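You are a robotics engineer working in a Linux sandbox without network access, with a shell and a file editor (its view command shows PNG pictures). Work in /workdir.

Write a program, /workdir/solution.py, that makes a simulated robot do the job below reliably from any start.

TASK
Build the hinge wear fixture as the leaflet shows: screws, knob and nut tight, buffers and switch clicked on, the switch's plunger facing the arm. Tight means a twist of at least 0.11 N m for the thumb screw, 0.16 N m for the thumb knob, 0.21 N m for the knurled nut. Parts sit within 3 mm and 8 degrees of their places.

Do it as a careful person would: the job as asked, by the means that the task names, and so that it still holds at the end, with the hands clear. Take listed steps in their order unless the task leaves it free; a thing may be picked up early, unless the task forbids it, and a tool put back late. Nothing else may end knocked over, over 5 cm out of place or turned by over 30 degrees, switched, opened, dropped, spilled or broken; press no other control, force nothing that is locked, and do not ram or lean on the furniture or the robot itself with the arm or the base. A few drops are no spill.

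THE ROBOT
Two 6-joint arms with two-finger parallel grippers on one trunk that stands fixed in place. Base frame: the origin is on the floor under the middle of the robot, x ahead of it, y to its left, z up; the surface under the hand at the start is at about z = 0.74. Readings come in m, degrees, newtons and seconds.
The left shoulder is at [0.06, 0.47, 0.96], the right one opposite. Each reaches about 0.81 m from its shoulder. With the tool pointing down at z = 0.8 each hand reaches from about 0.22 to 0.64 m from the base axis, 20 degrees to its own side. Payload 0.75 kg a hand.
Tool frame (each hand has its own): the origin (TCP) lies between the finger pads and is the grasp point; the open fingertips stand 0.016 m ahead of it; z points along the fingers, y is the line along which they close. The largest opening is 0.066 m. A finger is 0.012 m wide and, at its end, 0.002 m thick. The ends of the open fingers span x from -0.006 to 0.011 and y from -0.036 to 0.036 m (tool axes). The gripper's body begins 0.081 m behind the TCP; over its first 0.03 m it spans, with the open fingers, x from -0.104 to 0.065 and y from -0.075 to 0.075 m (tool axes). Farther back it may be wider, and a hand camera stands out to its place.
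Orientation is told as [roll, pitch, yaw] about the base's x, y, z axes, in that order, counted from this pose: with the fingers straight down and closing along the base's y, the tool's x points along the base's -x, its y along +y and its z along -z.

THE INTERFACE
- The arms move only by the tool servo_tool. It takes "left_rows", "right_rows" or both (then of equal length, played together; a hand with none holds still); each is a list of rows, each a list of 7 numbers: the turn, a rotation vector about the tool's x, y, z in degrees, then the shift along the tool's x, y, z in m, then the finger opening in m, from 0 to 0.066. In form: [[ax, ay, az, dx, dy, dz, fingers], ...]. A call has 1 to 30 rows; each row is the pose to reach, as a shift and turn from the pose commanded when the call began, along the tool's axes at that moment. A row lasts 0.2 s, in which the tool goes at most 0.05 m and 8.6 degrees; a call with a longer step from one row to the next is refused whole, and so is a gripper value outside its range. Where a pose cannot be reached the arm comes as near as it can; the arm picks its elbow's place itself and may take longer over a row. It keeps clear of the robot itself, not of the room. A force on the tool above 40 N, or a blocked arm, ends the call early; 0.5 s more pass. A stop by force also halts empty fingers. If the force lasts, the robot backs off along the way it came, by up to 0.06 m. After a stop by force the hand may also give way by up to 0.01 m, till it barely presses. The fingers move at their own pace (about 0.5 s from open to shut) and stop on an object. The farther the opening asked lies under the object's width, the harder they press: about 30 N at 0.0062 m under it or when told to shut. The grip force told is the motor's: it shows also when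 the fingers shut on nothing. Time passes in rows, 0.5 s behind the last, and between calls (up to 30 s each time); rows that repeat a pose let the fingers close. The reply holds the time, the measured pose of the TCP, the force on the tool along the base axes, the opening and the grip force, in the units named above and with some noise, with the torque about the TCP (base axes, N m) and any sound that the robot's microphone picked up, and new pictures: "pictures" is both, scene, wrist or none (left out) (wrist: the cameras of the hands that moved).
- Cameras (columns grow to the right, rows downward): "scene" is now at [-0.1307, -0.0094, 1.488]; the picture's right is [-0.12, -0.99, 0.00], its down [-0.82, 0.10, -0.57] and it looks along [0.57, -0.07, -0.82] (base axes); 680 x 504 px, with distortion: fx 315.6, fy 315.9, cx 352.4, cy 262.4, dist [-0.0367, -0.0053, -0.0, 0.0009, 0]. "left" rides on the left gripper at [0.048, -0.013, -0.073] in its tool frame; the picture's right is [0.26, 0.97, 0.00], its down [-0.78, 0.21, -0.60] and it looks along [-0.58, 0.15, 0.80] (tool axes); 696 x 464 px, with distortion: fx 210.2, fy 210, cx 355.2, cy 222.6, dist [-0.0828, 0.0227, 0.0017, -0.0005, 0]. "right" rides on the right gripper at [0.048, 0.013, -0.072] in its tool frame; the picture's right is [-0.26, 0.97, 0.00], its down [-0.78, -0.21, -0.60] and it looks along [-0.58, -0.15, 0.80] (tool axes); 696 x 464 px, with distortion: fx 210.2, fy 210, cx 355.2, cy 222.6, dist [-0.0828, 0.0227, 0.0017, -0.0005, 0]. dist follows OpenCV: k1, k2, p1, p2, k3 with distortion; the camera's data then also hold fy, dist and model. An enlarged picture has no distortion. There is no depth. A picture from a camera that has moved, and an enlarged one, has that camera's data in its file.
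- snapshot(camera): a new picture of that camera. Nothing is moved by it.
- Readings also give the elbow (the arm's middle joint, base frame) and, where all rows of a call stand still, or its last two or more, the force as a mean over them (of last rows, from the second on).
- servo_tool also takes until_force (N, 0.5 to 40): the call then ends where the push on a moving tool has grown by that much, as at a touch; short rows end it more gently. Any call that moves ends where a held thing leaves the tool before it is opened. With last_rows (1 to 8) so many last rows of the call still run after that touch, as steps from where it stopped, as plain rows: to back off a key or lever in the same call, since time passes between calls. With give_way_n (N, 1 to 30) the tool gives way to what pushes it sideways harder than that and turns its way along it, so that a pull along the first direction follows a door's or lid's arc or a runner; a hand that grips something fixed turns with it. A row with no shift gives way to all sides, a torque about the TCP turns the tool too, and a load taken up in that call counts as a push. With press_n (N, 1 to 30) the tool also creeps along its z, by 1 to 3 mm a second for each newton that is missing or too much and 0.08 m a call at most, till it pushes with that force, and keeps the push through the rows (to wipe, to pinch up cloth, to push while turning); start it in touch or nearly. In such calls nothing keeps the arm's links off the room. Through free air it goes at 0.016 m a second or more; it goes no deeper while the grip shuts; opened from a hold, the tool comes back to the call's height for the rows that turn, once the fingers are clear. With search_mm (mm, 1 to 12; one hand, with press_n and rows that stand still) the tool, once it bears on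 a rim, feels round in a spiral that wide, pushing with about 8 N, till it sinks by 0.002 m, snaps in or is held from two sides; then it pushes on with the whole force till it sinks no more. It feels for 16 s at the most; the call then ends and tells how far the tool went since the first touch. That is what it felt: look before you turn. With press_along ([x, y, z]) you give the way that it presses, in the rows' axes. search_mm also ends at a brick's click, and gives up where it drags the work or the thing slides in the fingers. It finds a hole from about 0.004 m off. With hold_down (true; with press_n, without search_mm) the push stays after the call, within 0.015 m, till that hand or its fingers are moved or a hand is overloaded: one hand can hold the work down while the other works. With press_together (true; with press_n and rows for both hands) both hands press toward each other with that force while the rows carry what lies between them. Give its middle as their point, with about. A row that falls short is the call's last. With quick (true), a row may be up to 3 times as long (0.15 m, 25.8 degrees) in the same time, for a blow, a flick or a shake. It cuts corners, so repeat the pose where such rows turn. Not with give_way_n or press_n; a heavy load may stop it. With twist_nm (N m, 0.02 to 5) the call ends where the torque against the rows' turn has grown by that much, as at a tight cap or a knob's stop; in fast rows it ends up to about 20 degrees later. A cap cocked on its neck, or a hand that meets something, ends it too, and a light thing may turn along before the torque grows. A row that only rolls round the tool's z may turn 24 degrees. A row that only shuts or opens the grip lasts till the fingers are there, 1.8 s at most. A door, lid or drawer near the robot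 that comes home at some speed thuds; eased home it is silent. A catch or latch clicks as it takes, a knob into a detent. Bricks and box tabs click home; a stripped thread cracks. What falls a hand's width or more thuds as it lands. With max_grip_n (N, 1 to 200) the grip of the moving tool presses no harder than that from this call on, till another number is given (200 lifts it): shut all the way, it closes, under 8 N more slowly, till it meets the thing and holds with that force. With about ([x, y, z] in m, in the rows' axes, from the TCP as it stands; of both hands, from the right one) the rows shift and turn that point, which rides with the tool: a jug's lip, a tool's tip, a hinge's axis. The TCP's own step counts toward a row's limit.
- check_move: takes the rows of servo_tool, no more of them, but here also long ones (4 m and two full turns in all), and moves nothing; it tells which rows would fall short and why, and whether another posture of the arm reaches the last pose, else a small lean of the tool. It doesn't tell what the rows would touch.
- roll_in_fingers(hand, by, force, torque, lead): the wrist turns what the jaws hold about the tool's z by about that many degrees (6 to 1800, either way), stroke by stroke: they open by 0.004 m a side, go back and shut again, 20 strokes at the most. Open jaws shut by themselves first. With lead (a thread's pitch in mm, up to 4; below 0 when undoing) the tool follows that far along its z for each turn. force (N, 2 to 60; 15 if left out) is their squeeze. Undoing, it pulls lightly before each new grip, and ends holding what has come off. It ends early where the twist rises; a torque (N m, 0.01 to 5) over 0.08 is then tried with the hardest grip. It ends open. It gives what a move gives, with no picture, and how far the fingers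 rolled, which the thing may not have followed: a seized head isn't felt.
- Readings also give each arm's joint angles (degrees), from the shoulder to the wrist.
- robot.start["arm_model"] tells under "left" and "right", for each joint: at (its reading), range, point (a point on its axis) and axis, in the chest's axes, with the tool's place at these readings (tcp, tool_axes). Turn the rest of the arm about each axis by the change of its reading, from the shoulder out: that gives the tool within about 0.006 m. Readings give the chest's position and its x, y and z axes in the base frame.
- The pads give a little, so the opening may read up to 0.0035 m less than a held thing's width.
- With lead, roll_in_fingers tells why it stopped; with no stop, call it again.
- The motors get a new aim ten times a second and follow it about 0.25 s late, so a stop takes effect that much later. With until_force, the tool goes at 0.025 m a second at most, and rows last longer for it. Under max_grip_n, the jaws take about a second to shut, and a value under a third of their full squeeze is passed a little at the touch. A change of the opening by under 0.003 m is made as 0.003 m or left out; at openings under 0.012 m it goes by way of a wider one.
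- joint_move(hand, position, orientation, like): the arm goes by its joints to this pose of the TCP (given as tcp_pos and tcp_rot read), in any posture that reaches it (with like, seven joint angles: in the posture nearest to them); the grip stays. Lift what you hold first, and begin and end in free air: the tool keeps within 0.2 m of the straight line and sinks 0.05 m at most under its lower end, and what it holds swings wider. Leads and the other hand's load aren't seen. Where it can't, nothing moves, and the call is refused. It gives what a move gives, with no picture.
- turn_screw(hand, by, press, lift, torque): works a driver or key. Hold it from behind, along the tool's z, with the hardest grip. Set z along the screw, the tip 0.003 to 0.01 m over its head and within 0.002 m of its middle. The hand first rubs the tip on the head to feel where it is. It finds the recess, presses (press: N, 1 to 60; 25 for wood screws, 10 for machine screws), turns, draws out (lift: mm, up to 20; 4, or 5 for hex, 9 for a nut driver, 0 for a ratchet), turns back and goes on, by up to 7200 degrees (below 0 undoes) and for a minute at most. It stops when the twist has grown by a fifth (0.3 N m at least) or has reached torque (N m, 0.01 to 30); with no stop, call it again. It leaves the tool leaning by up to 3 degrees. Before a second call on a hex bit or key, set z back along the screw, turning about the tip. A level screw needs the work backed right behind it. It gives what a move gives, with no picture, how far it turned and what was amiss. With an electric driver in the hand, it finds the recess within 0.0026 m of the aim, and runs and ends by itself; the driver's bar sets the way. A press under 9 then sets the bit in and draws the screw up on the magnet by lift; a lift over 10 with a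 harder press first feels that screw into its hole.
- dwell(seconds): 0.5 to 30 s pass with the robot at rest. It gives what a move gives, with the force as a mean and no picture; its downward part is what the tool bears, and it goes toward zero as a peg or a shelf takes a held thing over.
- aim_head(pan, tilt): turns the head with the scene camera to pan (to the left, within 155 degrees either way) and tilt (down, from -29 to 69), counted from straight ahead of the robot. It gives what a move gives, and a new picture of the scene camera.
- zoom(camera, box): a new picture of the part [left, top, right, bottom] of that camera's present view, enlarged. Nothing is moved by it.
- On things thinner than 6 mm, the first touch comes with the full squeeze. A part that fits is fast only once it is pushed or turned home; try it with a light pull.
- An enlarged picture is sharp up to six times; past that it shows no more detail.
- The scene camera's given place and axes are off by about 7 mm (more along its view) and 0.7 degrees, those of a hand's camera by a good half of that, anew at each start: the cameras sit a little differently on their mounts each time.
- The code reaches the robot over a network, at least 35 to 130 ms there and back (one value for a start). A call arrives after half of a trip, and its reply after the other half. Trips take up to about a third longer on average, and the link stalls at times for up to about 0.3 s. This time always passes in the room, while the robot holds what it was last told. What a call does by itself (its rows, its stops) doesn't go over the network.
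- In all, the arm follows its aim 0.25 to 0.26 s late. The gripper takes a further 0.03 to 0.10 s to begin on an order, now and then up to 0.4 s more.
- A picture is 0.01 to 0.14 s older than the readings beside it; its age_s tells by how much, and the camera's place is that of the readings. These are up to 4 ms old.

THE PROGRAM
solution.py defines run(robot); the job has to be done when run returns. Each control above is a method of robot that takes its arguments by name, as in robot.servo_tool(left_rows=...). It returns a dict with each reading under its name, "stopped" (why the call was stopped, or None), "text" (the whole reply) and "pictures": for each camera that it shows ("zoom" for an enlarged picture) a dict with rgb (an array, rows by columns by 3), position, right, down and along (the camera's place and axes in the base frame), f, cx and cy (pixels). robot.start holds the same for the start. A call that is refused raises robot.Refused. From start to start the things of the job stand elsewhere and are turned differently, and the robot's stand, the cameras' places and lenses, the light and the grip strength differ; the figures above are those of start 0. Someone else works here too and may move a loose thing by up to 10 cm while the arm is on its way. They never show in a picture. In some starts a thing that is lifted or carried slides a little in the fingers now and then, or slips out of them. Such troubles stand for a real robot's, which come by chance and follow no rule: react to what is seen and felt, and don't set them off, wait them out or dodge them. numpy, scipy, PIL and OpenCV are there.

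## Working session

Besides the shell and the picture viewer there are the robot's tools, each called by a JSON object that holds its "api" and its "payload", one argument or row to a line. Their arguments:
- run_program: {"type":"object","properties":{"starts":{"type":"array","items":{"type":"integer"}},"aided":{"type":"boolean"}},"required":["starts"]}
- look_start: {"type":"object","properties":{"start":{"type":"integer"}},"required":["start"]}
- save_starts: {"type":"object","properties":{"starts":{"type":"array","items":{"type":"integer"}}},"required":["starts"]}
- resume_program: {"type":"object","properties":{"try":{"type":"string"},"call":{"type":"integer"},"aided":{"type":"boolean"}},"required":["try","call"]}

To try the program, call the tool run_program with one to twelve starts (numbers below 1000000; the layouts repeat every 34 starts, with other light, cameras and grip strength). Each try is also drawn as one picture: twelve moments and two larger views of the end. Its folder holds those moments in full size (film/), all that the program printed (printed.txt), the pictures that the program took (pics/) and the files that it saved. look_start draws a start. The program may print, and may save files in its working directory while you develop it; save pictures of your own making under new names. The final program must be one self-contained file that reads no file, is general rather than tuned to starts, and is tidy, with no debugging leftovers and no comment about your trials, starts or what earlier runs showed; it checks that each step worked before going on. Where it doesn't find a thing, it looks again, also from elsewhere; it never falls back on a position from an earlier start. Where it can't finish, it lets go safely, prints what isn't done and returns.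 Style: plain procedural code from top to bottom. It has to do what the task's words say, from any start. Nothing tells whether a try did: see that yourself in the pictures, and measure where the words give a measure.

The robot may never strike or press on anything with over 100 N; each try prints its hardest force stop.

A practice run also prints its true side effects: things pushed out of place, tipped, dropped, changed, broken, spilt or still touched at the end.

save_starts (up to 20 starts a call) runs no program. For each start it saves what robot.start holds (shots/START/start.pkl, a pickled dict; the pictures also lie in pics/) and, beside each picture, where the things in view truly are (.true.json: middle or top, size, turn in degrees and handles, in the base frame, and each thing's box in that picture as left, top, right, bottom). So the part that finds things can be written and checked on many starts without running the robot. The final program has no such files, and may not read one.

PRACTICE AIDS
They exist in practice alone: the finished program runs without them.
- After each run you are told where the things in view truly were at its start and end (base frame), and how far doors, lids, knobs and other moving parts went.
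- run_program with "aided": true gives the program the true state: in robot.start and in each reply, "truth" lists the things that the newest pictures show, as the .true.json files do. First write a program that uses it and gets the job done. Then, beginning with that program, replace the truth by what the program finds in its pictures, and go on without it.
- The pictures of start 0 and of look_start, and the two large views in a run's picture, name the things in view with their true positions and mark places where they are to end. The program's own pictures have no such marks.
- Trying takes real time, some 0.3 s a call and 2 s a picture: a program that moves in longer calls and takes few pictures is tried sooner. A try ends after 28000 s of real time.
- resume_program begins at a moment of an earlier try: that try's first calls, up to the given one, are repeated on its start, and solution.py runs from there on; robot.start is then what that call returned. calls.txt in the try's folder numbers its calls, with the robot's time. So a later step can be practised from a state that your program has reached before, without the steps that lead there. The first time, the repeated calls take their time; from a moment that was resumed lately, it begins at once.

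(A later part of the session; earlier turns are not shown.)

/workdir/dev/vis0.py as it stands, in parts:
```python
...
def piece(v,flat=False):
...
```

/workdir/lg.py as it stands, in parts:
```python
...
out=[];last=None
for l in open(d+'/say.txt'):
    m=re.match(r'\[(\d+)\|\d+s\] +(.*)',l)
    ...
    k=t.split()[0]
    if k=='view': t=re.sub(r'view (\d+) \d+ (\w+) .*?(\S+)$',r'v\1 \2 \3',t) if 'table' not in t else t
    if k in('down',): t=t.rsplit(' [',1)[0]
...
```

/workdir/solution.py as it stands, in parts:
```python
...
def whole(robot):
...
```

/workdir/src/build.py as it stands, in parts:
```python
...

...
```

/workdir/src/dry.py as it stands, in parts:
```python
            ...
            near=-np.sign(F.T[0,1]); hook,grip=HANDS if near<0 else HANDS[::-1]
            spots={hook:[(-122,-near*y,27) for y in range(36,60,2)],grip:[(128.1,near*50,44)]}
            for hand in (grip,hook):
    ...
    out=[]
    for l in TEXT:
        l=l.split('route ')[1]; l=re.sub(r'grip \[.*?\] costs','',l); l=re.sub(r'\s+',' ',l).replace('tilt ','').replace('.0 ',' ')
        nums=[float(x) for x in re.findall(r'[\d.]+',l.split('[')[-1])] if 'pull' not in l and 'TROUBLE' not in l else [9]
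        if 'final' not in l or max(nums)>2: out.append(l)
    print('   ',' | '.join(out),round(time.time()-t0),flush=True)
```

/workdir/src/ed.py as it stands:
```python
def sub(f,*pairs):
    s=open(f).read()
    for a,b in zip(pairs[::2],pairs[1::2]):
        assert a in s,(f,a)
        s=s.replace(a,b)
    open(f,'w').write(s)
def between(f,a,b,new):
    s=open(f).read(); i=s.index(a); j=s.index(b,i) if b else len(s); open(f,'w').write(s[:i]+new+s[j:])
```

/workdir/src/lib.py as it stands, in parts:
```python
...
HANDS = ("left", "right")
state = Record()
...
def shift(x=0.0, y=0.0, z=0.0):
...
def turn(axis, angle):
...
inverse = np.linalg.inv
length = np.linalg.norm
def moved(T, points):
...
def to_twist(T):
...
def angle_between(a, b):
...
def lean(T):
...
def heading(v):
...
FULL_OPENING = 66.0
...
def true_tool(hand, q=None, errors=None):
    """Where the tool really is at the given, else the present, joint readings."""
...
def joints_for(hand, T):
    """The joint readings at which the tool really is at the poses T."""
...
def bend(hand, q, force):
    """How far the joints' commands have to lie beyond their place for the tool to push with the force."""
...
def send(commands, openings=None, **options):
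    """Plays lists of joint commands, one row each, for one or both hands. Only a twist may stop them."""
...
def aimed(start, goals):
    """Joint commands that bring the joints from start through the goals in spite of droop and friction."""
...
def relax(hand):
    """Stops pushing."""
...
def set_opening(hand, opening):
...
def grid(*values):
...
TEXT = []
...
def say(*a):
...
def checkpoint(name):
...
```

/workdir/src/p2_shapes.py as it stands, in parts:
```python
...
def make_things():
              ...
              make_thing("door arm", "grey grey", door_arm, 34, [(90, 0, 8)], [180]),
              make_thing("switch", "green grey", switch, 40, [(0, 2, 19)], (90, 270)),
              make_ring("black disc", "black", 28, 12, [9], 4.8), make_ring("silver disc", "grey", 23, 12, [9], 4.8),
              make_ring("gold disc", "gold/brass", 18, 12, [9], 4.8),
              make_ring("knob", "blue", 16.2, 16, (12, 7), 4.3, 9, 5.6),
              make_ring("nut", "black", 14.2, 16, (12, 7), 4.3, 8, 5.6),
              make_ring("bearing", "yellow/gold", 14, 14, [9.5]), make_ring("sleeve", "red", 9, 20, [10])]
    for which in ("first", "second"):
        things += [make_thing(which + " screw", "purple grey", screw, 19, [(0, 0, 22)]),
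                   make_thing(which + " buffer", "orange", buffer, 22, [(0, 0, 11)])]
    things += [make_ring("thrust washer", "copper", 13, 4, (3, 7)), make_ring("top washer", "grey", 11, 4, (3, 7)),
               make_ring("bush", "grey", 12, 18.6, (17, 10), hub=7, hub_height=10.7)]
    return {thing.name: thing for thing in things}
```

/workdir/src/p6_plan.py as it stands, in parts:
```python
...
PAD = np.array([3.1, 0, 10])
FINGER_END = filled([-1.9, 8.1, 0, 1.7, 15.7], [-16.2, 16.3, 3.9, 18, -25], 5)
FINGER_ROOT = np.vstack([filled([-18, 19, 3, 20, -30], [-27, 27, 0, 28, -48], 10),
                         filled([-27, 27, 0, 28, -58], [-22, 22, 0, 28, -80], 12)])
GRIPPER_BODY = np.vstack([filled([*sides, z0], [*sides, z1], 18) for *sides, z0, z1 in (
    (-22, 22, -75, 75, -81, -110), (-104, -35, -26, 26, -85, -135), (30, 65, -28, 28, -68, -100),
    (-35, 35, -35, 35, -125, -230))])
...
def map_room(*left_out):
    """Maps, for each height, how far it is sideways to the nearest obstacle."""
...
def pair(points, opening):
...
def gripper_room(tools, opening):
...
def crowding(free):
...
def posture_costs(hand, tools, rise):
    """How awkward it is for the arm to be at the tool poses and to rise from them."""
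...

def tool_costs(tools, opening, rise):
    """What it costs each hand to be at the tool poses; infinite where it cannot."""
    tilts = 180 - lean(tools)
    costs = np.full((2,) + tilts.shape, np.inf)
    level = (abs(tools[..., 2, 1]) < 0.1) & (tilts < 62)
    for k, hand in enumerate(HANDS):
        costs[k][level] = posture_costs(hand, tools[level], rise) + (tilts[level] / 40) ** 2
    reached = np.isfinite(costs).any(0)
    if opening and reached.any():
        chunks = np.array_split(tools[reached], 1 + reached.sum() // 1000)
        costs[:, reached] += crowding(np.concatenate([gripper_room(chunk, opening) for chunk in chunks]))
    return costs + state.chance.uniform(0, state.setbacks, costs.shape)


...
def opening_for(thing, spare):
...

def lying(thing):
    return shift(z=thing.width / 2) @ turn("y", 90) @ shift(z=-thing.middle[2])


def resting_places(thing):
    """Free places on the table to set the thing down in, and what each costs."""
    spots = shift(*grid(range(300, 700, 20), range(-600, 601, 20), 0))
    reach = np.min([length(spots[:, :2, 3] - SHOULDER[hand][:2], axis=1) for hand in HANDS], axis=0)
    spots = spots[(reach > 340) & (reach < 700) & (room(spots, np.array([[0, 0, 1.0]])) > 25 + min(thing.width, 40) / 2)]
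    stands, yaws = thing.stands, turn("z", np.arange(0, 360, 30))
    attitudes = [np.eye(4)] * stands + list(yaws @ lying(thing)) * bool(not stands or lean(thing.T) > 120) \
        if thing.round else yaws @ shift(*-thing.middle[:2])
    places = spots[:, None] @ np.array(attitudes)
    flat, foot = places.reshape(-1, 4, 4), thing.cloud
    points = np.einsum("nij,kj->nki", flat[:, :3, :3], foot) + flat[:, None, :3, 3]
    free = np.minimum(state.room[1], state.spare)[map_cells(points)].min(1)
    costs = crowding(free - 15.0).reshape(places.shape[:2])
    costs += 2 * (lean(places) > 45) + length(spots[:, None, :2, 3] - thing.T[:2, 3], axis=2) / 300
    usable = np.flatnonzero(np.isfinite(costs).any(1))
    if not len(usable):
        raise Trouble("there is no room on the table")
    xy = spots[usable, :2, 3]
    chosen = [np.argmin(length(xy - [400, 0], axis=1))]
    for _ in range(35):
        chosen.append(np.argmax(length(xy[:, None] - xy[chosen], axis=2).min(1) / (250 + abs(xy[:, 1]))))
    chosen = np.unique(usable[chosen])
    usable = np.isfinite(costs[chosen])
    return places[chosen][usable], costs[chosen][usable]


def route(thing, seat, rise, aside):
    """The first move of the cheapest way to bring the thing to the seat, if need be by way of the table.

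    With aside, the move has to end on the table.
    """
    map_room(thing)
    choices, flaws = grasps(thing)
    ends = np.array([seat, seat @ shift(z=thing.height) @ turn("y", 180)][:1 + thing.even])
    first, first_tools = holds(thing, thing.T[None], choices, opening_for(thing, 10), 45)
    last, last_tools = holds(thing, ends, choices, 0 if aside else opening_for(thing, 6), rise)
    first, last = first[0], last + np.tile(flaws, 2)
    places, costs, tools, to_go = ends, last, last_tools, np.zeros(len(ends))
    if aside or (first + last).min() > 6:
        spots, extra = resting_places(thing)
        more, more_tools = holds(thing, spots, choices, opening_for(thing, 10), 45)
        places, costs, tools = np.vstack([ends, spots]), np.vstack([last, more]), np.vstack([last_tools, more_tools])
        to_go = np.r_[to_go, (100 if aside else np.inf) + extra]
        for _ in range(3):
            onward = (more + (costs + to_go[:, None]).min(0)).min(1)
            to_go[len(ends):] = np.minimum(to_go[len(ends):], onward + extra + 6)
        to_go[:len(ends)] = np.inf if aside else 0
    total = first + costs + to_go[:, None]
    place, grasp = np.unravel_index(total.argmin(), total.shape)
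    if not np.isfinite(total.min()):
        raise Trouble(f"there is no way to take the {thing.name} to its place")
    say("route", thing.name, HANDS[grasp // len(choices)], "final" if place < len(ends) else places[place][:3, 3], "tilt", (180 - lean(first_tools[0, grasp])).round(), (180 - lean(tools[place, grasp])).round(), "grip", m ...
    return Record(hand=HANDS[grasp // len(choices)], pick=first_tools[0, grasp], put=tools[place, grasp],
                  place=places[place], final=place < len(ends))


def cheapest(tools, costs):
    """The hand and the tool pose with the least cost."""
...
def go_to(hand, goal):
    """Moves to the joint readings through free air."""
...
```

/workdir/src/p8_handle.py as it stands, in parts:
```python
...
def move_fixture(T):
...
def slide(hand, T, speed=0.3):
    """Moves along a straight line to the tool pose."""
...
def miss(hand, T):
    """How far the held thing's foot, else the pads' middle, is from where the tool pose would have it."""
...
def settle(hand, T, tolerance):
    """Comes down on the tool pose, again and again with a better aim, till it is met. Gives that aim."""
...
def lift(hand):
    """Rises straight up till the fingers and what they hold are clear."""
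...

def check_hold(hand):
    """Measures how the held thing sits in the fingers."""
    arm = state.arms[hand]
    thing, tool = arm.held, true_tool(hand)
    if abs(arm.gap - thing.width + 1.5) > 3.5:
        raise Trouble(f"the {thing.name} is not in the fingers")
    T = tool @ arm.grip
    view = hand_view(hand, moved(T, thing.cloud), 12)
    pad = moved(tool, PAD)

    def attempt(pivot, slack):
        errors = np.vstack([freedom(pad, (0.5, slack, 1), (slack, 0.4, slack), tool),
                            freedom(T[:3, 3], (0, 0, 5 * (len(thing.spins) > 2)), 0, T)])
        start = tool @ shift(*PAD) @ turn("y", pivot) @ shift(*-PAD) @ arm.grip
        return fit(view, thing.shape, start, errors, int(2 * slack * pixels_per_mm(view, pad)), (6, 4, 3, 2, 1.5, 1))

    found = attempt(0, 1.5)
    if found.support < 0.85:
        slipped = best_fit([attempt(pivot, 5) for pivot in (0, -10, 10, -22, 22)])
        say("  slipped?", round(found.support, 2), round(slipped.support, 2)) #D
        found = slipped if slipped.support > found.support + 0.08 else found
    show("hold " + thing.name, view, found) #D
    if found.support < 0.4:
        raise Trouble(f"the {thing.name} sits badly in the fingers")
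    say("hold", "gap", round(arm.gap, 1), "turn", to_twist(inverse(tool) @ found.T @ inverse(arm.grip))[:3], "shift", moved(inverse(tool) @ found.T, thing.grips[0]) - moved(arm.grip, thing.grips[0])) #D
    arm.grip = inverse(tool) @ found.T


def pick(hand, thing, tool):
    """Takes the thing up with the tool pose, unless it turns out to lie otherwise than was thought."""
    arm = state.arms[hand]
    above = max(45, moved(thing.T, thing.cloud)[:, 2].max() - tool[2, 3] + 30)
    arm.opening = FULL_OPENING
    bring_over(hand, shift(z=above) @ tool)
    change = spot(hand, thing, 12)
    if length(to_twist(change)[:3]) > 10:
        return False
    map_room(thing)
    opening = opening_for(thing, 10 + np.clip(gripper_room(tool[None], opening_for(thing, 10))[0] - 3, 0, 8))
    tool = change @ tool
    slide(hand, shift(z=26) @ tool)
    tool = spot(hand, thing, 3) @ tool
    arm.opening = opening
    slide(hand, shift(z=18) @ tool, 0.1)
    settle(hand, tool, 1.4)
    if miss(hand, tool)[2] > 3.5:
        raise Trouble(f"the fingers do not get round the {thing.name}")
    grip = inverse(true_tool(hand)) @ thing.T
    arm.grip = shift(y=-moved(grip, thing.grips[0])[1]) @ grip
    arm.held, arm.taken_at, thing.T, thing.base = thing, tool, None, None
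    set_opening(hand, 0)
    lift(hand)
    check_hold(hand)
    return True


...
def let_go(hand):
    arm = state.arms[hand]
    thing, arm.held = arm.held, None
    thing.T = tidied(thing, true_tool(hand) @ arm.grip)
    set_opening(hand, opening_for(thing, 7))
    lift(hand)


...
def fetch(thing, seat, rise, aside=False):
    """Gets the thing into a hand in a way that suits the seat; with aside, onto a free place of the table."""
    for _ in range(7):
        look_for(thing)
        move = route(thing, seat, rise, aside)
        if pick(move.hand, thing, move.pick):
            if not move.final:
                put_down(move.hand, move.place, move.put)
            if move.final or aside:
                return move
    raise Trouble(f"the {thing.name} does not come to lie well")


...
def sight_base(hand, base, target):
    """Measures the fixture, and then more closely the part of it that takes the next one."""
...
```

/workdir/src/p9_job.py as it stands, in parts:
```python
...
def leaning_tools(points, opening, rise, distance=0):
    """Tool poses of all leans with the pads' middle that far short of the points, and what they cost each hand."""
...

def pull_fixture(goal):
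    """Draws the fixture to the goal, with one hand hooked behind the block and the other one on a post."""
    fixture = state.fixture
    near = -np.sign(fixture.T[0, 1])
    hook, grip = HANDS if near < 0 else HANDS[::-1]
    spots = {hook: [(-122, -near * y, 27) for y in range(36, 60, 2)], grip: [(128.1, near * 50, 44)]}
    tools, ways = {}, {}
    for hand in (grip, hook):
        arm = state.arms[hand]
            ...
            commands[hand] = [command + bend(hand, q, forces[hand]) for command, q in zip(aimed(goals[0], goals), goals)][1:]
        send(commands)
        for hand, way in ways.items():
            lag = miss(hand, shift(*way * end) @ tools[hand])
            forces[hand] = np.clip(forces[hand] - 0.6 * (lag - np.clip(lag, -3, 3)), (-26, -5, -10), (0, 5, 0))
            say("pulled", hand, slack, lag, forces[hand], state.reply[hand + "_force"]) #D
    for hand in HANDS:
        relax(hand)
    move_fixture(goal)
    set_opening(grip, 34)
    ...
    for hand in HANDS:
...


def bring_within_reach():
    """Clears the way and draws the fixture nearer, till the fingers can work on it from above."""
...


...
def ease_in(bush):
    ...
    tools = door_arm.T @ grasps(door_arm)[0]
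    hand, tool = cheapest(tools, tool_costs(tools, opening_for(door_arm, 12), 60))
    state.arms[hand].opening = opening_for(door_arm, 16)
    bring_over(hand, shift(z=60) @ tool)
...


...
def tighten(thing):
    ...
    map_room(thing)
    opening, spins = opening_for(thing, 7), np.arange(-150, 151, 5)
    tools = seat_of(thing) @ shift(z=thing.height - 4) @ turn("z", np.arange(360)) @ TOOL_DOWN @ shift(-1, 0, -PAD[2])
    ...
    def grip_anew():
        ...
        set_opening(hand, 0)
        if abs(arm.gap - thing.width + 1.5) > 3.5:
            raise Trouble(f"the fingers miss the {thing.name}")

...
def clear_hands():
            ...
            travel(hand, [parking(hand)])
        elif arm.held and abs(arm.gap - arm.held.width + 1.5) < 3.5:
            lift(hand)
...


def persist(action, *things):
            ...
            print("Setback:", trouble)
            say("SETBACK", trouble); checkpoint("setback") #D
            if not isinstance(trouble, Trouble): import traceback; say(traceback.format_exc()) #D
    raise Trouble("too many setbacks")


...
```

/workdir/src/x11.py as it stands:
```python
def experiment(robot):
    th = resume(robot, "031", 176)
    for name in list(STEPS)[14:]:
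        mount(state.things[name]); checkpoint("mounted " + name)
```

```bash
cd /workdir/src; python - <<'E'
from ed import *
between('p6_plan.py','def tool_costs','def lying','''def tool_costs(tools, openings, rise):
    """What it costs each hand to be at the tool poses; infinite where it cannot."""
    tilts = 180 - lean(tools)
    costs = np.full((2,) + tilts.shape, np.inf)
    level = (abs(tools[..., 2, 1]) < 0.1) & (tilts < 62)
    for k, hand in enumerate(HANDS):
        costs[k][level] = posture_costs(hand, tools[level], rise) + (tilts[level] / 40) ** 2
    for opening in set(np.ravel(openings)) - {0}:
        reached = np.isfinite(costs).any(0) & (openings == opening)
        chunks = np.array_split(tools[reached], 1 + reached.sum() // 1000)
        costs[:, reached] += crowding(np.concatenate([gripper_room(chunk, opening) for chunk in chunks]))
    return costs + state.chance.uniform(0, state.setbacks, costs.shape)


def grasps(thing):
    """The tool poses, in the thing's frame, that hold it without running into it, their widths and their flaws."""
    slant, spin, grip = grid([*range(-170, 181, 10), -15, 15], thing.spins, range(len(thing.grips)))
    tools = shift(*thing.grips[grip].T) @ turn("z", spin) @ turn("y", 180 - slant) @ shift(*-PAD)
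    points = np.vstack([pair(np.vstack([FINGER_END, FINGER_ROOT]), thing.width + 9), GRIPPER_BODY])
    planes = [piece.planes for piece in thing.solids]
    free = [all((moved(T, points) @ p[:, :3].T + p[:, 3]).max(1).min() > 4 for p in planes) for T in tools]
    end_on = np.maximum(abs(angle_between(tools[:, :3, :3] @ [-0.48, 0, 0.88], np.array([0, 0, 1.0])) - 90) - 55, 0)
    flaws = 5 * grip + (end_on / 10) ** 2 * (0.05 if thing.stands else 1)
    by_ends = (shift(*thing.middle) @ turn("x", [90, -90]) @ shift(*-PAD))[:2 * thing.round]
    return (np.vstack([tools[free], by_ends]), np.array([thing.width] * sum(free) + [thing.height] * len(by_ends)),
            np.r_[flaws[free], np.zeros(len(by_ends))])


def widened(width, spare):
    return np.minimum(width + spare, FULL_OPENING)


def holds(thing, poses, choices, openings, rise):
    """For each pose of the thing, hand and grasp: the least cost, and the tool pose that has it."""
    spins = turn("z", np.arange(0, 360, 15) if thing.round else [0])
    tools = poses[:, None, None] @ spins[:, None] @ choices
    costs = tool_costs(tools, openings, rise).transpose(1, 2, 0, 3)
    best = tools[np.arange(len(poses))[:, None, None], costs.argmin(1), np.arange(len(choices))]
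    return costs.min(1).reshape(len(poses), -1), best.reshape(len(poses), -1, 4, 4)


''')
sub('p6_plan.py','''    stands, yaws = thing.stands, turn("z", np.arange(0, 360, 30))
    attitudes = [np.eye(4)] * stands + list(yaws @ lying(thing)) * bool(not stands or lean(thing.T) > 120) \\
        if thing.round else yaws @ shift(*-thing.middle[:2])
    places = spots[:, None] @ np.array(attitudes)
''','''    yaws = turn("z", np.arange(0, 360, 30))
    ways = [np.eye(4)] * thing.stands if thing.round else list(yaws @ shift(*-thing.middle[:2]))
    if thing.round and (not thing.stands or lean(thing.T) > 120):
        ways += list(yaws @ shift(z=thing.width / 2) @ turn("y", 90) @ shift(z=-thing.middle[2]))
    if thing.round and lean(thing.T) > 120:
        ways.append(shift(z=thing.height) @ turn("y", 180))
    places = spots[:, None] @ np.array(ways)
''','''def lying(thing):
    return shift(z=thing.width / 2) @ turn("y", 90) @ shift(z=-thing.middle[2])


''','','choices, flaws = grasps(thing)','choices, widths, flaws = grasps(thing)',
'opening_for(thing, 10)','widened(widths, 10)','opening_for(thing, 6)','widened(widths, 6)',
'place=places[place], final=place < len(ends))','width=widths[grasp % len(choices)], place=places[place], final=place < len(ends))',
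'first, last = first[0], last + np.tile(flaws, 2)','first, last = first[0] + 2 * np.tile(widths != thing.width, 2), last + np.tile(flaws, 2)')
sub('p2_shapes.py','screw, 19, [(0, 0, 22)])','screw, 19, [(0, 0, 22), (0, 0, 17)])')
sub('p8_handle.py','''def check_hold(hand):''','''def grips(hand, width):
    """Whether the fingers have shut on something that wide."""
    return abs(state.arms[hand].gap - width + 1.5) < 3.5


def check_hold(hand):''','if abs(arm.gap - thing.width + 1.5) > 3.5:','if not grips(hand, arm.width):',
'''def pick(hand, thing, tool):
    """Takes the thing up with the tool pose, unless it turns out to lie otherwise than was thought."""
    arm = state.arms[hand]
''','''def pick(hand, thing, tool, width):
    """Takes the thing up with the tool pose, unless it turns out to lie otherwise than was thought."""
    arm, between_pads = state.arms[hand], moved(inverse(thing.T) @ tool, PAD)
''','opening_for(thing, 10 + np.clip(gripper_room(tool[None], opening_for(thing, 10))[0] - 3, 0, 8))','widened(width, 10 + np.clip(gripper_room(tool[None], widened(width, 10))[0] - 3, 0, 8))',
'shift(y=-moved(grip, thing.grips[0])[1]) @ grip','shift(y=-moved(grip, between_pads)[1]) @ grip',
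'arm.held, arm.taken_at, thing.T, thing.base = thing, tool, None, None','arm.held, arm.width, arm.taken_at, thing.T, thing.base = thing, width, tool, None, None',
'set_opening(hand, opening_for(thing, 7))','set_opening(hand, arm.width + 7)','pick(move.hand, thing, move.pick)','pick(move.hand, thing, move.pick, move.width)')
sub('p9_job.py','opening_for(door_arm, 12), 60','door_arm.width + 12, 60','opening_for(door_arm, 16)','door_arm.width + 16','opening_for(door_arm, 12)','door_arm.width + 12','opening_for(thing, 7)','thing.width + 7',
'if abs(arm.gap - thing.width + 1.5) > 3.5:','if not grips(hand, thing.width):','abs(arm.gap - arm.held.width + 1.5) < 3.5','grips(hand, arm.width)')
between('p9_job.py','def pull_fixture','def bring_within_reach','''def pulling_tool(hand, point, way, hooks):
    """The best tool pose to pull with: shut fingertips standing on the point, or fingers round a post there."""
    map_room()
    tools, costs = leaning_tools([point + [0, 0, 14 * hooks]], 1 if hooks else 32, 45)
    costs += posture_costs(hand, shift(*way) @ tools, 45)
    costs += 15 * tools[:, 0, 2] ** 2 if hooks else 30 * (1 - abs(tools[:, 0, 1]))
    costs[1 - HANDS.index(hand)] = np.inf
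    tool = cheapest(tools, costs)[1]
    tips = moved(tool, [(-1.9, 0, 15.7), (8.1, 0, 15.7)])
    return shift(*(point - tips[tips[:, 2].argmin()]) * hooks) @ tool


def pull_fixture(goal):
    """Draws the fixture to the goal, with one hand pressed into the block's pocket and the other one on a post."""
    fixture = state.fixture
    near = -np.sign(fixture.T[0, 1])
    hook, grip = HANDS if near < 0 else HANDS[::-1]
    tools, ways = {}, {}
    for hand, point in ((grip, (128.1, near * 50, 44)), (hook, (-103, near * 20, 39.5))):
        ways[hand] = (moved(goal, point) - moved(fixture.T, point)) * [1, 1, 0]
        hold = inverse(fixture.T) @ pulling_tool(hand, moved(fixture.T, point), ways[hand], hand == hook)
        state.arms[hand].opening = 0 if hand == hook else 34
        go_to(hand, joints_for(hand, shift(z=45) @ fixture.T @ hold))
        sight_base(hand, fixture, moved(fixture.T, point))
        tools[hand] = fixture.T @ hold
        slide(hand, shift(z=12) @ tools[hand])
        settle(hand, shift(z=2) @ tools[hand], 1.5)
        say("pull", hand, 180 - lean(tools[hand]), heading(tools[hand][:3, 2]), to_twist(hold)[3:], miss(hand, tools[hand]), ways[hand]) #D
    set_opening(grip, 0)
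    slide(hook, shift(z=-4) @ tools[hook], 0.1)
    tools[hook] = shift(-3.5, 0, miss(hook, tools[hook])[2]) @ tools[hook]
    forces = {hook: np.array([-8.0, 0, -12]), grip: np.array([-8.0, 0, 0])}
    ends = np.r_[0, np.linspace(0, 1, int(max(length(way) for way in ways.values()) / 15) + 3), 1]
    for share, end in zip(ends, ends[1:]):
        commands = {}
        for hand, way in ways.items():
            goals = joints_for(hand, shift(*np.outer(way, np.linspace(share, end, 5))) @ tools[hand])
            commands[hand] = (aimed(goals[0], goals) + [bend(hand, q, forces[hand] * (end > 0 or [0, 0, 1]))
                                                        for q in goals])[1:]
        send(commands)
        lags = {hand: miss(hand, shift(*way * end) @ tools[hand]) for hand, way in ways.items()}
        for hand, lag in lags.items():
            forces[hand] = np.clip(forces[hand] - 0.6 * (lag - np.clip(lag, -3, 3)), (-24, -5, -10), (0, 5, 0))
            say("pulled", hand, lag, forces[hand], state.reply[hand + "_force"]) #D
        forces[hook][2] = 0.6 * forces[hook][0] - 7 - state.setbacks
        if abs(lags[hook][2]) > 5 or not grips(grip, 15.7):
            break
    for hand in HANDS:
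        relax(hand)
    move_fixture(shift(*moved(true_tool(grip), PAD)[:2] - moved(tools[grip], PAD)[:2]) @ fixture.T)
    set_opening(grip, 34)
    for hand in HANDS:
        lift(hand)


''')
between('dry.py',"            spots={hook","            move_fixture(goal)","""            for hand,point in ((grip,(128.1,near*50,44)),(hook,(-103,near*20,39.5))):
                t=pulling_tool(hand,moved(F.T,point),(moved(goal,point)-moved(F.T,point))*[1,1,0],hand==hook); say('route pull',hand,(180-lean(t)).round(),heading(t[:3,2]).round())
""")
sub('dry.py',"if 'final' not in l or max(nums)>2:","if ('final' not in l and not (n2<first_pull)) or max(nums)>4:","    for l in TEXT:","    first_pull=min([i for i,l in enumerate(TEXT) if 'pull' in l]+[99])\n    for n2,l in enumerate(TEXT):")
E
python build.py x11.py; (python dry.py 0 1 2 3 4 5 > /tmp/d1.txt 2>&1 &); python dry.py 7 8 12 13 17 18 > /tmp/d2.txt 2>&1; sleep 20; cat /tmp/d1.txt /tmp/d2.txt
```

```text
0 from [-90. 505.  -0.] 207.1 to [-90. 430.   0.] 0.2
    door arm right [ 600. -215. 0.] 10 10 [0.06 0.06 7.87] | pull right 0 -90.0 | pull left 0 -90.0 | bracket left [638. 280. 0.] 30 30 [0.56 0.56 6.31] 14
1 from [-87. 626.  77.] 405.0 to [-90. 410.  70.] 0.3
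    door arm left [765. 400. 0.] 10 10 [0.2 0.2 7.76] | sleeve left [500. 260. 0.] 0 0 [0. 0. 6.38] | knob left [560. 280. 0.] 0 0 [0.01 0. 6.67] | nut right [ 440. -120. 0.] 20 20 [0.69 0.25 6.66] | bearing left [440. 260. 0.] 0 0 [0. 0. 6.45] | silver disc right [ 400. -180. 0.] 0 0 [0. 0. 6.49] | pull right 30 75.0 | pull left 20 -90.0 | second screw left [540. 446. 9.5] 0 0 [ 0.06 0. 11.35] | switch right [ 362.5 -204.33 0. ] 15 15 [ 0.22 0.14 20.29] | switch left [540. 325. 0.] 50 50 [2.15 1.56 8.32] 19
2 from [-95. 589.  49.] 405.0 to [-90. 430.  50.] 0.2
    door arm left [320. 15. 0.] 10 10 [0.23 0.06 6.5 ] | first screw right [334. -60. 9.5] 20 20 [ 0.25 0.25 11.23] | knob left [520. 440. 0.] 10 10 [0.06 0.06 7.6 ] | gold disc right [ 380. -140. 0.] 0 0 [0. 0. 6.15] | pull right 20 90.0 | pull left 10 -60.0 | second screw left [380. 586. 9.5] 10 10 [ 0.1 0.1 11.19] | bush left [500. 370.7 12. ] 50 40 [ 1.74 1. 11.15] | switch right [ 322.5 -144.33 0. ] 0 0 [ 0.01 0. 17.28] | switch left [580. 195. 0.] 30 30 [0.56 0.56 9.18] 22
3 from [-90. 505. -50.] 207.1 to [-90. 410. -50.] 0.0
    door arm right [ 473.61 -362.5 0. ] 0 0 [0. 0. 7.27] | first buffer right [ 420. -400. 0.] 0 0 [0. 0. 6.89] | pull right 0 -90.0 | pull left 10 -90.0 9
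4 from [ 90. 560.  63.] 396.0 to [ 90. 410.  60.] 0.3
    door arm left [597.5 406.39 0. ] 10 10 [0.1 0.06 7.24] | switch left [637.5 344.33 0. ] 10 10 [0.06 0.06 7.54] | nut left [540. 280. 0.] 15 15 [0.14 0.14 7.2 ] | gold disc right [ 480. -180. 0.] 0 0 [0. 0. 8.32] | pull left 0 -90.0 | pull right 30 90.0 | second screw left final 30 60 [0.56 4.9 0. ] | thrust washer left final 15 15 [0.14 5.84 0. ] | second buffer right [560. 0. 0.] 30 30 [0.56 0.62 8.94] 14
5 from [-90. 505.  -0.] 207.1 to [-90. 430.   0.] 0.2
    door arm right [ 542.5 -373.61 0. ] 0 0 [0.05 0.03 7.16] | black disc right [ 380. -200. 0.] 0 0 [0. 0. 6.8] | pull right 0 -90.0 | pull left 0 -90.0 | first screw left [587. 352.12 9.5 ] 15 0 [ 2.34 0. 11.22] | second screw left [493. 247.88 9.5 ] 0 0 [ 0. 0. 11.74] 9
7 from [102. 571.  50.] 396.0 to [ 90. 410.  50.] 0.0
    door arm left [693.61 477.5 0. ] 0 0 [0. 0. 7.69] | black disc right [ 360. -160. 0.] 0 0 [0. 0. 8.15] | gold disc left [320. 240. 0.] 10 10 [0.07 0.06 7.1 ] | pull left 0 -90.0 | pull right 30 75.0 | second screw left [480. 340. 28.] 10 10 [ 1.42 0.06 23.65] | second screw left [540. 14. 9.5] 50 40 [ 1.75 1.18 11.84] | thrust washer left final 15 15 [0.14 5.84 0. ] | second buffer right [540. 0. 0.] 30 30 [0.56 0.59 9. ] 18
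8 from [ 93. 622.  51.] 405.0 to [ 90. 410.  50.] 0.0
    door arm left [573.61 642.5 0. ] 0 0 [0. 0. 8.12] | switch right [ 482.5 -144.33 0. ] 0 0 [0. 0. 7.4] | bearing left [620. 380. 0.] 0 0 [0. 0. 7.13] | pull left 10 -90.0 | pull right 30 60.0 | second screw left final 30 60 [0.56 4.77 0. ] | thrust washer left final 15 15 [0.14 5.84 0. ] | second buffer right [540. 0. 0.] 30 30 [0.56 0.59 8.55] 11
12 from [ 80. 575.  71.] 396.0 to [ 90. 400.  60.] 0.1
    door arm left [685. 420. 0.] 0 0 [0. 0. 7.5] | pull left 0 -90.0 | pull right 30 90.0 | first screw left final 30 60 [10.1 3.72 0. ] | second screw left final 30 60 [1.92 7.07 0. ] | thrust washer left final 10 10 [0.06 5.78 0. ] | second buffer right [520. 0. 0.] 20 20 [0.25 0.55 8.55] 13
13 from [-90. 605. -50.] 405.0 to [-90. 450. -30.] 0.5
    door arm right [ 420. -545. 0.] 0 0 [0. 0. 7.22] | switch right [ 420. -235. 0.] 0 0 [0. 0. 6.5] | bush left [580. 220. 0.] 0 0 [0. 0. 6.68] | pull right 0 -90.0 | pull left 30 -75.0 | first screw left [580. 266. 9.5] 15 0 [ 2.14 0. 11.04] 13
17 from [-90. 505.  50.] 108.0 to [-90. 430.  50.] 0.2
    door arm left [320. -25. 0.] 10 10 [0.64 0.06 6.46] | bearing left [440. 260. 0.] 0 0 [0. 0. 6.35] | pull right 0 -90.0 | pull left 0 -90.0 | second screw left [540. 206. 9.5] 20 20 [ 0.58 0.25 11.35] | switch right [ 322.5 -144.33 0. ] 0 0 [ 0.44 0. 16.43] | switch left [437.5 255.67 0. ] 30 30 [0.56 0.56 9.15] 13
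18 from [-78. 562.  57.] 207.0 to [-90. 430.  50.] 0.2
    door arm left [320. -85. 0.] 0 0 [0. 0. 6.25] | nut right [ 420. -140. 0.] 0 0 [0. 0. 6.35] | pull right 20 90.0 | pull left 0 -90.0 | second screw left [466. 500. 9.5] 0 0 [ 4. 0. 11.05] | switch left [560. 205. 0.] 40 40 [4.47 1.15 9.19] 12
```

```bash
cd /workdir/src; cat > x12.py <<'E'
def experiment(robot):
    whole(robot)
E
python - <<'E'
from ed import *
sub('p9_job.py','''            say("SETBACK", trouble); checkpoint("setback") #D
''','''            say("SETBACK", trouble); state.room is None or checkpoint("setback") #D
            if state.setbacks >= 3: break #D
''')
E
python build.py x12.py
```

```text
(no output)
```

{"api": "run_program", "payload": {
  "starts": [8,2,13,7],
  "aided": true
}}

```text
start 8: the program ran to its end; ended at 2928 s after 1583 calls; force stops 0; side effects: none; picture: runs/033_start8/film.png
truly, at the start (base frame, m): hinge fixture middle [0.622, 0.051, 0.775], turned 93.0 degrees; pin bracket middle [0.624, 0.292, 0.782], turned -2.0 degrees; thrust washer middle [0.438, 0.425, 0.758], turned -92.0 degrees; thrust bearing middle [0.402, 0.196, 0.747], turned -89.0 degrees; door arm middle [0.423, 0.059, 0.772], turned 67.0 degrees; flanged bush middle [0.356, 0.27, 0.749], turned -43.0 degrees; spacer sleeve middle [0.368, 0.382, 0.75], turned -155.0 degrees; top washer middle [0.436, 0.365, 0.758], turned -92.0 degrees; black load disc middle [0.49, -0.449, 0.746], turned 21.0 degrees; silver load disc middle [0.518, -0.201, 0.746], turned 73.0 degrees; gold load disc middle [0.675, -0.397, 0.746], turned 166.0 degrees; thumb screw middle [0.576, 0.352, 0.749], turned -40.0 degrees; thumb screw middle [0.594, 0.443, 0.749], turned -66.0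 degrees; thumb knob middle [0.582, 0.554, 0.748], turned 22.0 degrees; knurled nut middle [0.545, -0.315, 0.748], turned 163.0 degrees; count switch middle [0.432, -0.086, 0.753], turned 101.0 degrees
truly, at the end (base frame, m): hinge fixture middle [0.41, 0.05, 0.775], turned 91.0 degrees; pin bracket middle [0.412, -0.046, 0.822], turned 91.0 degrees; thrust washer middle [0.411, -0.024, 0.787], turned -170.0 degrees; thrust bearing middle [0.412, -0.025, 0.796], turned -70.0 degrees; door arm middle [0.41, 0.059, 0.836], turned 91.0 degrees; flanged bush middle [0.412, -0.025, 0.814], turned -157.0 degrees; spacer sleeve middle [0.411, -0.025, 0.833], turned 40.0 degrees; top washer middle [0.411, -0.025, 0.845], turned -18.0 degrees; black load disc middle [0.41, 0.134, 0.821], turned -8.0 degrees; silver load disc middle [0.409, 0.134, 0.833], turned 15.0 degrees; gold load disc middle [0.41, 0.134, 0.845], turned 165.0 degrees; thumb screw middle [0.393, -0.073, 0.787], turned 77.0 degrees; thumb screw middle [0.433, -0.072, 0.787], turned 155.0 degrees; thumb knob middle [0.412, -0.025, 0.856], turned -103.0 degrees; knurled nut middle [0.409, 0.134, 0.859], turned -89.0 degrees; count switch middle [0.363, 0.069, 0.8], turned 91.0 degrees
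Setback: the first screw is not where it was
Setback: the bush sits badly in the fingers
Setback: the nut does not go on
Setback: the first buffer does not click
Setback: the first buffer does not click
Setback: the first buffer does not click
Setback: the first buffer does not click
Not done: first buffer, second buffer

start 2: the program ran to its end; ended at 709 s after 383 calls; force stops 0; side effects: none; picture: runs/033_start2/film.png
truly, at the start (base frame, m): hinge fixture middle [0.589, 0.049, 0.775], turned -95.0 degrees; pin bracket middle [0.521, 0.291, 0.782], turned 161.0 degrees; thrust washer middle [0.373, 0.445, 0.758], turned -87.0 degrees; thrust bearing middle [0.636, 0.329, 0.747], turned 110.0 degrees; door arm middle [0.381, 0.179, 0.772], turned -13.0 degrees; flanged bush middle [0.498, 0.381, 0.749], turned -98.0 degrees; spacer sleeve middle [0.563, 0.361, 0.75], turned 126.0 degrees; top washer middle [0.376, 0.386, 0.758], turned -87.0 degrees; black load disc middle [0.571, -0.411, 0.746], turned 73.0 degrees; silver load disc middle [0.312, -0.212, 0.746], turned -45.0 degrees; gold load disc middle [0.376, -0.133, 0.746], turned 137.0 degrees; thumb screw middle [0.455, 0.027, 0.749], turned 55.0 degrees; thumb screw middle [0.303, 0.471, 0.749], turned 60.0 degrees; thumb knob middle [0.394, -0.016, 0.748], turned 90.0 degrees; knurled nut middle [0.531, -0.254, 0.748], turned -30.0 degrees; count switch middle [0.331, -0.296, 0.753], turned 88.0 degrees
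truly, at the end (base frame, m): hinge fixture middle [0.425, 0.044, 0.775], turned -91.0 degrees; pin bracket middle [0.427, 0.141, 0.822], turned -91.0 degrees; thrust washer middle [0.373, 0.445, 0.758], turned -87.0 degrees; thrust bearing middle [0.636, 0.329, 0.747], turned 110.0 degrees; door arm middle [0.312, 0.067, 0.772], turned 91.0 degrees; flanged bush middle [0.498, 0.381, 0.749], turned -98.0 degrees; spacer sleeve middle [0.563, 0.361, 0.75], turned 126.0 degrees; top washer middle [0.376, 0.386, 0.758], turned -87.0 degrees; black load disc middle [0.571, -0.411, 0.746], turned 73.0 degrees; silver load disc middle [0.312, -0.212, 0.746], turned -45.0 degrees; gold load disc middle [0.395, -0.155, 0.746], turned 137.0 degrees; thumb screw middle [0.314, -0.093, 0.75], turned 91.0 degrees; thumb screw middle [0.303, 0.471, 0.749], turned 60.0 degrees; thumb knob middle [0.612, 0.266, 0.748], turned 135.0 degrees; knurled nut middle [0.531, -0.254, 0.748], turned -30.0 degrees; count switch middle [0.331, -0.296, 0.753], turned 88.0 degrees
Setback: the fingers do not get round the first screw
Setback: the fingers do not get round the first screw
Setback: the fingers do not get round the first screw
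Setback: the fingers do not get round the first screw
Not done: first screw, second screw, thrust washer, bearing, door arm, bush, sleeve, top washer, knob, black disc, silver disc, gold disc, nut, switch, first buffer, second buffer

start 13: the program ran to its end; ended at 2588 s after 1172 calls; force stops 1, the hardest at 40 N; side effects: none; picture: runs/033_start13/film.png
truly, at the start (base frame, m): hinge fixture middle [0.605, -0.05, 0.775], turned -90.0 degrees; pin bracket middle [0.706, 0.181, 0.782], turned -4.0 degrees; thrust washer middle [0.444, 0.352, 0.758], turned -84.0 degrees; thrust bearing middle [0.507, 0.266, 0.755], turned 63.0 degrees; door arm middle [0.436, -0.051, 0.772], turned 101.0 degrees; flanged bush middle [0.476, 0.089, 0.749], turned 69.0 degrees; spacer sleeve middle [0.579, 0.166, 0.75], turned -141.0 degrees; top washer middle [0.45, 0.293, 0.758], turned -84.0 degrees; black load disc middle [0.528, -0.276, 0.746], turned -37.0 degrees; silver load disc middle [0.612, -0.386, 0.746], turned -120.0 degrees; gold load disc middle [0.692, -0.323, 0.746], turned 77.0 degrees; thumb screw middle [0.655, 0.292, 0.749], turned -113.0 degrees; thumb screw middle [0.386, 0.187, 0.749], turned -107.0 degrees; thumb knob middle [0.528, 0.368, 0.751], turned -18.0 degrees; knurled nut middle [0.571, -0.457, 0.748], turned 46.0 degrees; count switch middle [0.408, -0.203, 0.753], turned 55.0 degrees
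truly, at the end (base frame, m): hinge fixture middle [0.451, -0.024, 0.775], turned -93.0 degrees; pin bracket middle [0.706, 0.181, 0.782], turned -4.0 degrees; thrust washer middle [0.444, 0.352, 0.758], turned -84.0 degrees; thrust bearing middle [0.507, 0.266, 0.755], turned 63.0 degrees; door arm middle [0.453, -0.527, 0.772], turned 89.0 degrees; flanged bush middle [0.578, 0.218, 0.749], turned -82.0 degrees; spacer sleeve middle [0.579, 0.166, 0.75], turned -141.0 degrees; top washer middle [0.45, 0.293, 0.758], turned -84.0 degrees; black load disc middle [0.528, -0.276, 0.746], turned -37.0 degrees; silver load disc middle [0.612, -0.386, 0.746], turned -120.0 degrees; gold load disc middle [0.692, -0.323, 0.746], turned 77.0 degrees; thumb screw middle [0.655, 0.292, 0.749], turned -113.0 degrees; thumb screw middle [0.386, 0.187, 0.749], turned -107.0 degrees; thumb knob middle [0.528, 0.368, 0.751], turned -18.0 degrees; knurled nut middle [0.571, -0.457, 0.748], turned 46.0 degrees; count switch middle [0.416, -0.22, 0.753], turned -120.0 degrees
Setback: the fixture does not come within reach
Setback: the fixture does not come within reach
Setback: the arm was stopped: stopped in row 4 (left hand): the force on the tool passed its limit at 40 N (the readings are from after the stop); the commanded pose is now the measured one
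Setback: the fixture does not come within reach
Not done: bracket, first screw, second screw, thrust washer, bearing, door arm, bush, sleeve, top washer, knob, black disc, silver disc, gold disc, nut, switch, first buffer, second buffer

start 7: the program ran to its end; ended at 681 s after 337 calls; force stops 0; side effects: none; picture: runs/033_start7/film.png
truly, at the start (base frame, m): hinge fixture middle [0.571, 0.05, 0.775], turned 102.0 degrees; pin bracket middle [0.579, 0.307, 0.782], turned 103.0 degrees; thrust washer middle [0.357, 0.51, 0.758], turned -92.0 degrees; thrust bearing middle [0.34, 0.575, 0.747], turned -164.0 degrees; door arm middle [0.388, 0.141, 0.772], turned 109.0 degrees; flanged bush middle [0.581, 0.47, 0.749], turned 62.0 degrees; spacer sleeve middle [0.288, 0.454, 0.75], turned -24.0 degrees; top washer middle [0.354, 0.45, 0.758], turned -92.0 degrees; black load disc middle [0.403, -0.15, 0.746], turned 100.0 degrees; silver load disc middle [0.609, -0.171, 0.746], turned 56.0 degrees; gold load disc middle [0.324, -0.085, 0.746], turned -42.0 degrees; thumb screw middle [0.314, 0.377, 0.754], turned 82.0 degrees; thumb screw middle [0.291, 0.061, 0.749], turned 89.0 degrees; thumb knob middle [0.487, 0.411, 0.748], turned -80.0 degrees; knurled nut middle [0.549, -0.292, 0.748], turned 57.0 degrees; count switch middle [0.478, -0.305, 0.753], turned 144.0 degrees
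truly, at the end (base frame, m): hinge fixture middle [0.416, 0.05, 0.775], turned 92.0 degrees; pin bracket middle [0.419, -0.047, 0.822], turned 91.0 degrees; thrust washer middle [0.357, 0.51, 0.758], turned -92.0 degrees; thrust bearing middle [0.34, 0.575, 0.747], turned -164.0 degrees; door arm middle [0.4, 0.261, 0.772], turned 180.0 degrees; flanged bush middle [0.581, 0.47, 0.749], turned 62.0 degrees; spacer sleeve middle [0.288, 0.454, 0.75], turned -24.0 degrees; top washer middle [0.354, 0.45, 0.758], turned -92.0 degrees; black load disc middle [0.401, -0.161, 0.746], turned 103.0 degrees; silver load disc middle [0.609, -0.171, 0.746], turned 56.0 degrees; gold load disc middle [0.32, -0.141, 0.746], turned -43.0 degrees; thumb screw middle [0.4, -0.074, 0.793], turned -38.0 degrees; thumb screw middle [0.291, 0.061, 0.749], turned 89.0 degrees; thumb knob middle [0.487, 0.411, 0.748], turned -80.0 degrees; knurled nut middle [0.549, -0.292, 0.748], turned 57.0 degrees; count switch middle [0.478, -0.305, 0.753], turned 144.0 degrees
Setback: the bracket does not sit on its seat
Setback: the first screw is not where it was
Setback: the first screw is not where it was
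Setback: the first screw is not where it was
Setback: the first screw is not where it was
Not done: first screw, second screw, thrust washer, bearing, door arm, bush, sleeve, top washer, knob, black disc, silver disc, gold disc, nut, switch, first buffer, second buffer
```

```bash
cd /workdir; cat lg.py; cat > sb.py <<'E'
import sys,glob,re
# sb.py run start before after : log lines before each setback
d=glob.glob(f'/workdir/runs/{sys.argv[1]}_start{sys.argv[2]}')[0]; L=open(d+'/say.txt').read().split('\n')
nb=int(sys.argv[3]) if len(sys.argv)>3 else 12; which=[int(x) for x in sys.argv[4].split(',')] if len(sys.argv)>4 else None
def short(l):
    l=re.sub(r'^\[(\d+)\|\d+s\] ','',l); l=re.sub(r'(\d\.\d)\d+',r'\1',l); l=re.sub(r'\s+',' ',l).replace('[ ','[').replace(' ]',']'); l=re.sub(r'view (\d+) \d+ ',r'v\1 ',l); return l[:230]
k=0
for i,l in enumerate(L):
    if 'SETBACK' in l:
        if which is None or k in which: print(f'#{k}',l.split(']')[0]+']',' | '.join(short(x) for x in L[max(0,i-nb):i+1] if 'truth' not in x)); print()
        k+=1
E
python sb.py 033 8 14 0,1,2,3,4
```

```text
import sys,glob,re
# lg.py run [from-call] [to-call]: compact log
d=glob.glob('/workdir/runs/'+sys.argv[1]+'*')[-1]; a=int(sys.argv[2]) if len(sys.argv)>2 else 0; b=int(sys.argv[3]) if len(sys.argv)>3 else 10**9
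skip=sys.argv[4].split(',') if len(sys.argv)>4 else []
out=[];last=None
for l in open(d+'/say.txt'):
    m=re.match(r'\[(\d+)\|\d+s\] +(.*)',l)
    if not m:
        if l.strip() and not l.startswith('  '): out.append(l.strip()[:160])
        continue
    c=int(m[1]); t=re.sub(r' +',' ',m[2]).replace('[ ','[').replace(' ]',']'); t=re.sub(r'(-?\d+\.\d)\d+',r'\1',t) if not t.startswith(('view','stroke','snug','slipped')) else t
    if c<a or c>b or 'calibration' in t or t.startswith('TEXT stopped') or any(t.startswith(s) for s in skip): continue
    k=t.split()[0]
    if k=='view': t=re.sub(r'view (\d+) \d+ (\w+) .*?(\S+)$',r'v\1 \2 \3',t) if 'table' not in t else t
    if k in('down',): t=t.rsplit(' [',1)[0]
    if k in('stroke',): t=' '.join(t.split()[:3])
    if k in ('route','tighten','goal') or not out or len(out[-1])>400: out.append(f'[{c}] '+t)
    else: out[-1]+=' | '+(t[len(k)+1:] if k==last and k!='view' else t)
    last=k
print('\n'.join(out))
#0 [247|564s] settle [-0.9 -0.6 0.9] | settle [-0.7 0.7 1.1] | settle [-0.2 0.9 -3.9] |  down -2 [-0.0 -0.8 0.0] [-10.1, 18.6, 1.0] | checkpoint on bracket 240 | v53 seat fixture 0.9/344 | fixture [-0.4 0.0 -0.0] [-0.0 0.0 -0.1] | v54 check bracket 0.9/481 | check bracket [-0.6 -0.3 0.2 0.5 0.2 0.2] | checkpoint put bracket 245 | checkpoint mounted bracket 245 | route first screw left final tilt 30.0 60.0 grip [0. 0. 22.] costs [0.9 3.5 0.] | v55 spot first screw 0.0/139 | SETBACK the first screw is not where it was

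#1 [720|1271s] route bush left final tilt 15.0 15.0 grip [0. 0. 17.] costs [0.1 0.6 0.] | v106 spot bush 0.9/345 | spot [0.4 0.6 -0.8] [-0. 0. 0.] at [357.4 271.1 8.4] 0.0 | v107 spot bush 0.9/313 | spot [0.3 0.0 -0.3] [-0. 0. 0.] at [357.7 271.2 8.1] 0.0 | settle [1.5 -0.6 1.6] | settle [0.2 0.4 0.3] |  slipped? 0.5 0.5 | v108 hold bush 0.5/279 | hold gap 22.8 turn [-0.1 -0.8 0.2] shift [0.0 0.1 -0.3] | checkpoint fetched bush 716 |  slipped? 0.3 0.3 | v109 hold bush 0.3/278 | SETBACK the bush sits badly in the fingers

#2 [1183|2292s] hold gap 26.2 turn [-0.0 0.1 0.0] shift [-0.0 0.0 -0.0] | v185 seat fixture 0.9/34 | fixture [0.3 -0.1 -0.0] [0. -0.0 0.0] | v186 seat door arm 0.8/73 | base [1.2 0.9 -0.4] | settle [-0.1 -0.7 -1.6] | settle [0.1 -0.2 -1.4] |  down 12 [1.2 1.3 18.3] [3.3, 4.3, 8.7] |  down 13.3 [0.8 -0.1 18.5] [-2.8, -5.9, 4.8] |  down 13.5 [-0.7 0.4 18.2] [0.8, 2.6, 5.5] |  down 13.2 [0.3 0.0 18.3] [1.3, 2.8, 6.7] |  down 13.3 [0.2 -0.2 18.2] [-0.5, -2.6, 7.2] |  down 13.2 [-0.5 0.2 18.4] [0.7, 0.0, 6.2] |  down 13.5 [0.5 1.2 18.2] [2.4, 2.3, 5.5] | SETBACK the nut does not go on

#3 [1477|3067s] settle [0.0 0.4 -0.5] | TEXT heard: snap | press 4 [0.2 0.5 2.3] [-2.9, 2.1, 8.5] False | press 8 [0.3 0.6 2.3] [2.6, -2.2, 14.7] False | press 12 [0.4 0.4 2.1] [-2.1, 1.2, 15.0] False | press 16 [0.3 0.5 2.2] [-2.5, 2.5, 17.8] False | press 20 [0.3 0.5 2.2] [1.8, -1.2, 22.8] False | press 24 [0.4 0.5 2.2] [-0.5, -0.6, 30.4] False | press 28 [0.5 0.5 2.1] [4.7, -4.1, 33.4] False | press 32 [0.6 0.5 2.0] [4.4, -3.4, 38.5] False | v219 seat fixture 0.9/321 | fixture [0.5 1.4 1.8] [-0.3 -0.0 0.1] | v220 check first buffer 0.9/184 | check first buffer [0.0 -0.3 0. 0.1 -0.2 0.8] | SETBACK the first buffer does not click

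#4 [1511|3142s] settle [-0.6 0.5 -0.6] | settle [-0.3 0.4 0.3] | press 4 [-0.0 0.5 0.8] [-1.0, 1.2, 10.8] False | press 8 [-0.1 0.6 0.8] [-0.2, 0.8, 11.4] False | press 12 [-0.1 0.6 0.7] [-2.6, 2.3, 14.5] False | press 16 [-0. 0.6 0.7] [3.5, -2.7, 20.9] False | press 20 [-0.0 0.6 0.6] [1.3, -0.8, 23.4] False | press 24 [-0.0 0.7 0.6] [-2.7, 3.4, 24.7] False | press 28 [-0. 0.7 0.6] [-2.6, 1.4, 30.4] False | press 32 [0.0 0.6 0.7] [1.0, 0.1, 35.4] False | v223 seat fixture 0.9/321 | fixture [0.4 0.1 0.2] [-0.3 0.1 -0.0] | v224 check first buffer 0.9/184 | check first buffer [-0.2 -0.3 -0. 0.0 0.1 0.6] | SETBACK the first buffer does not click
```

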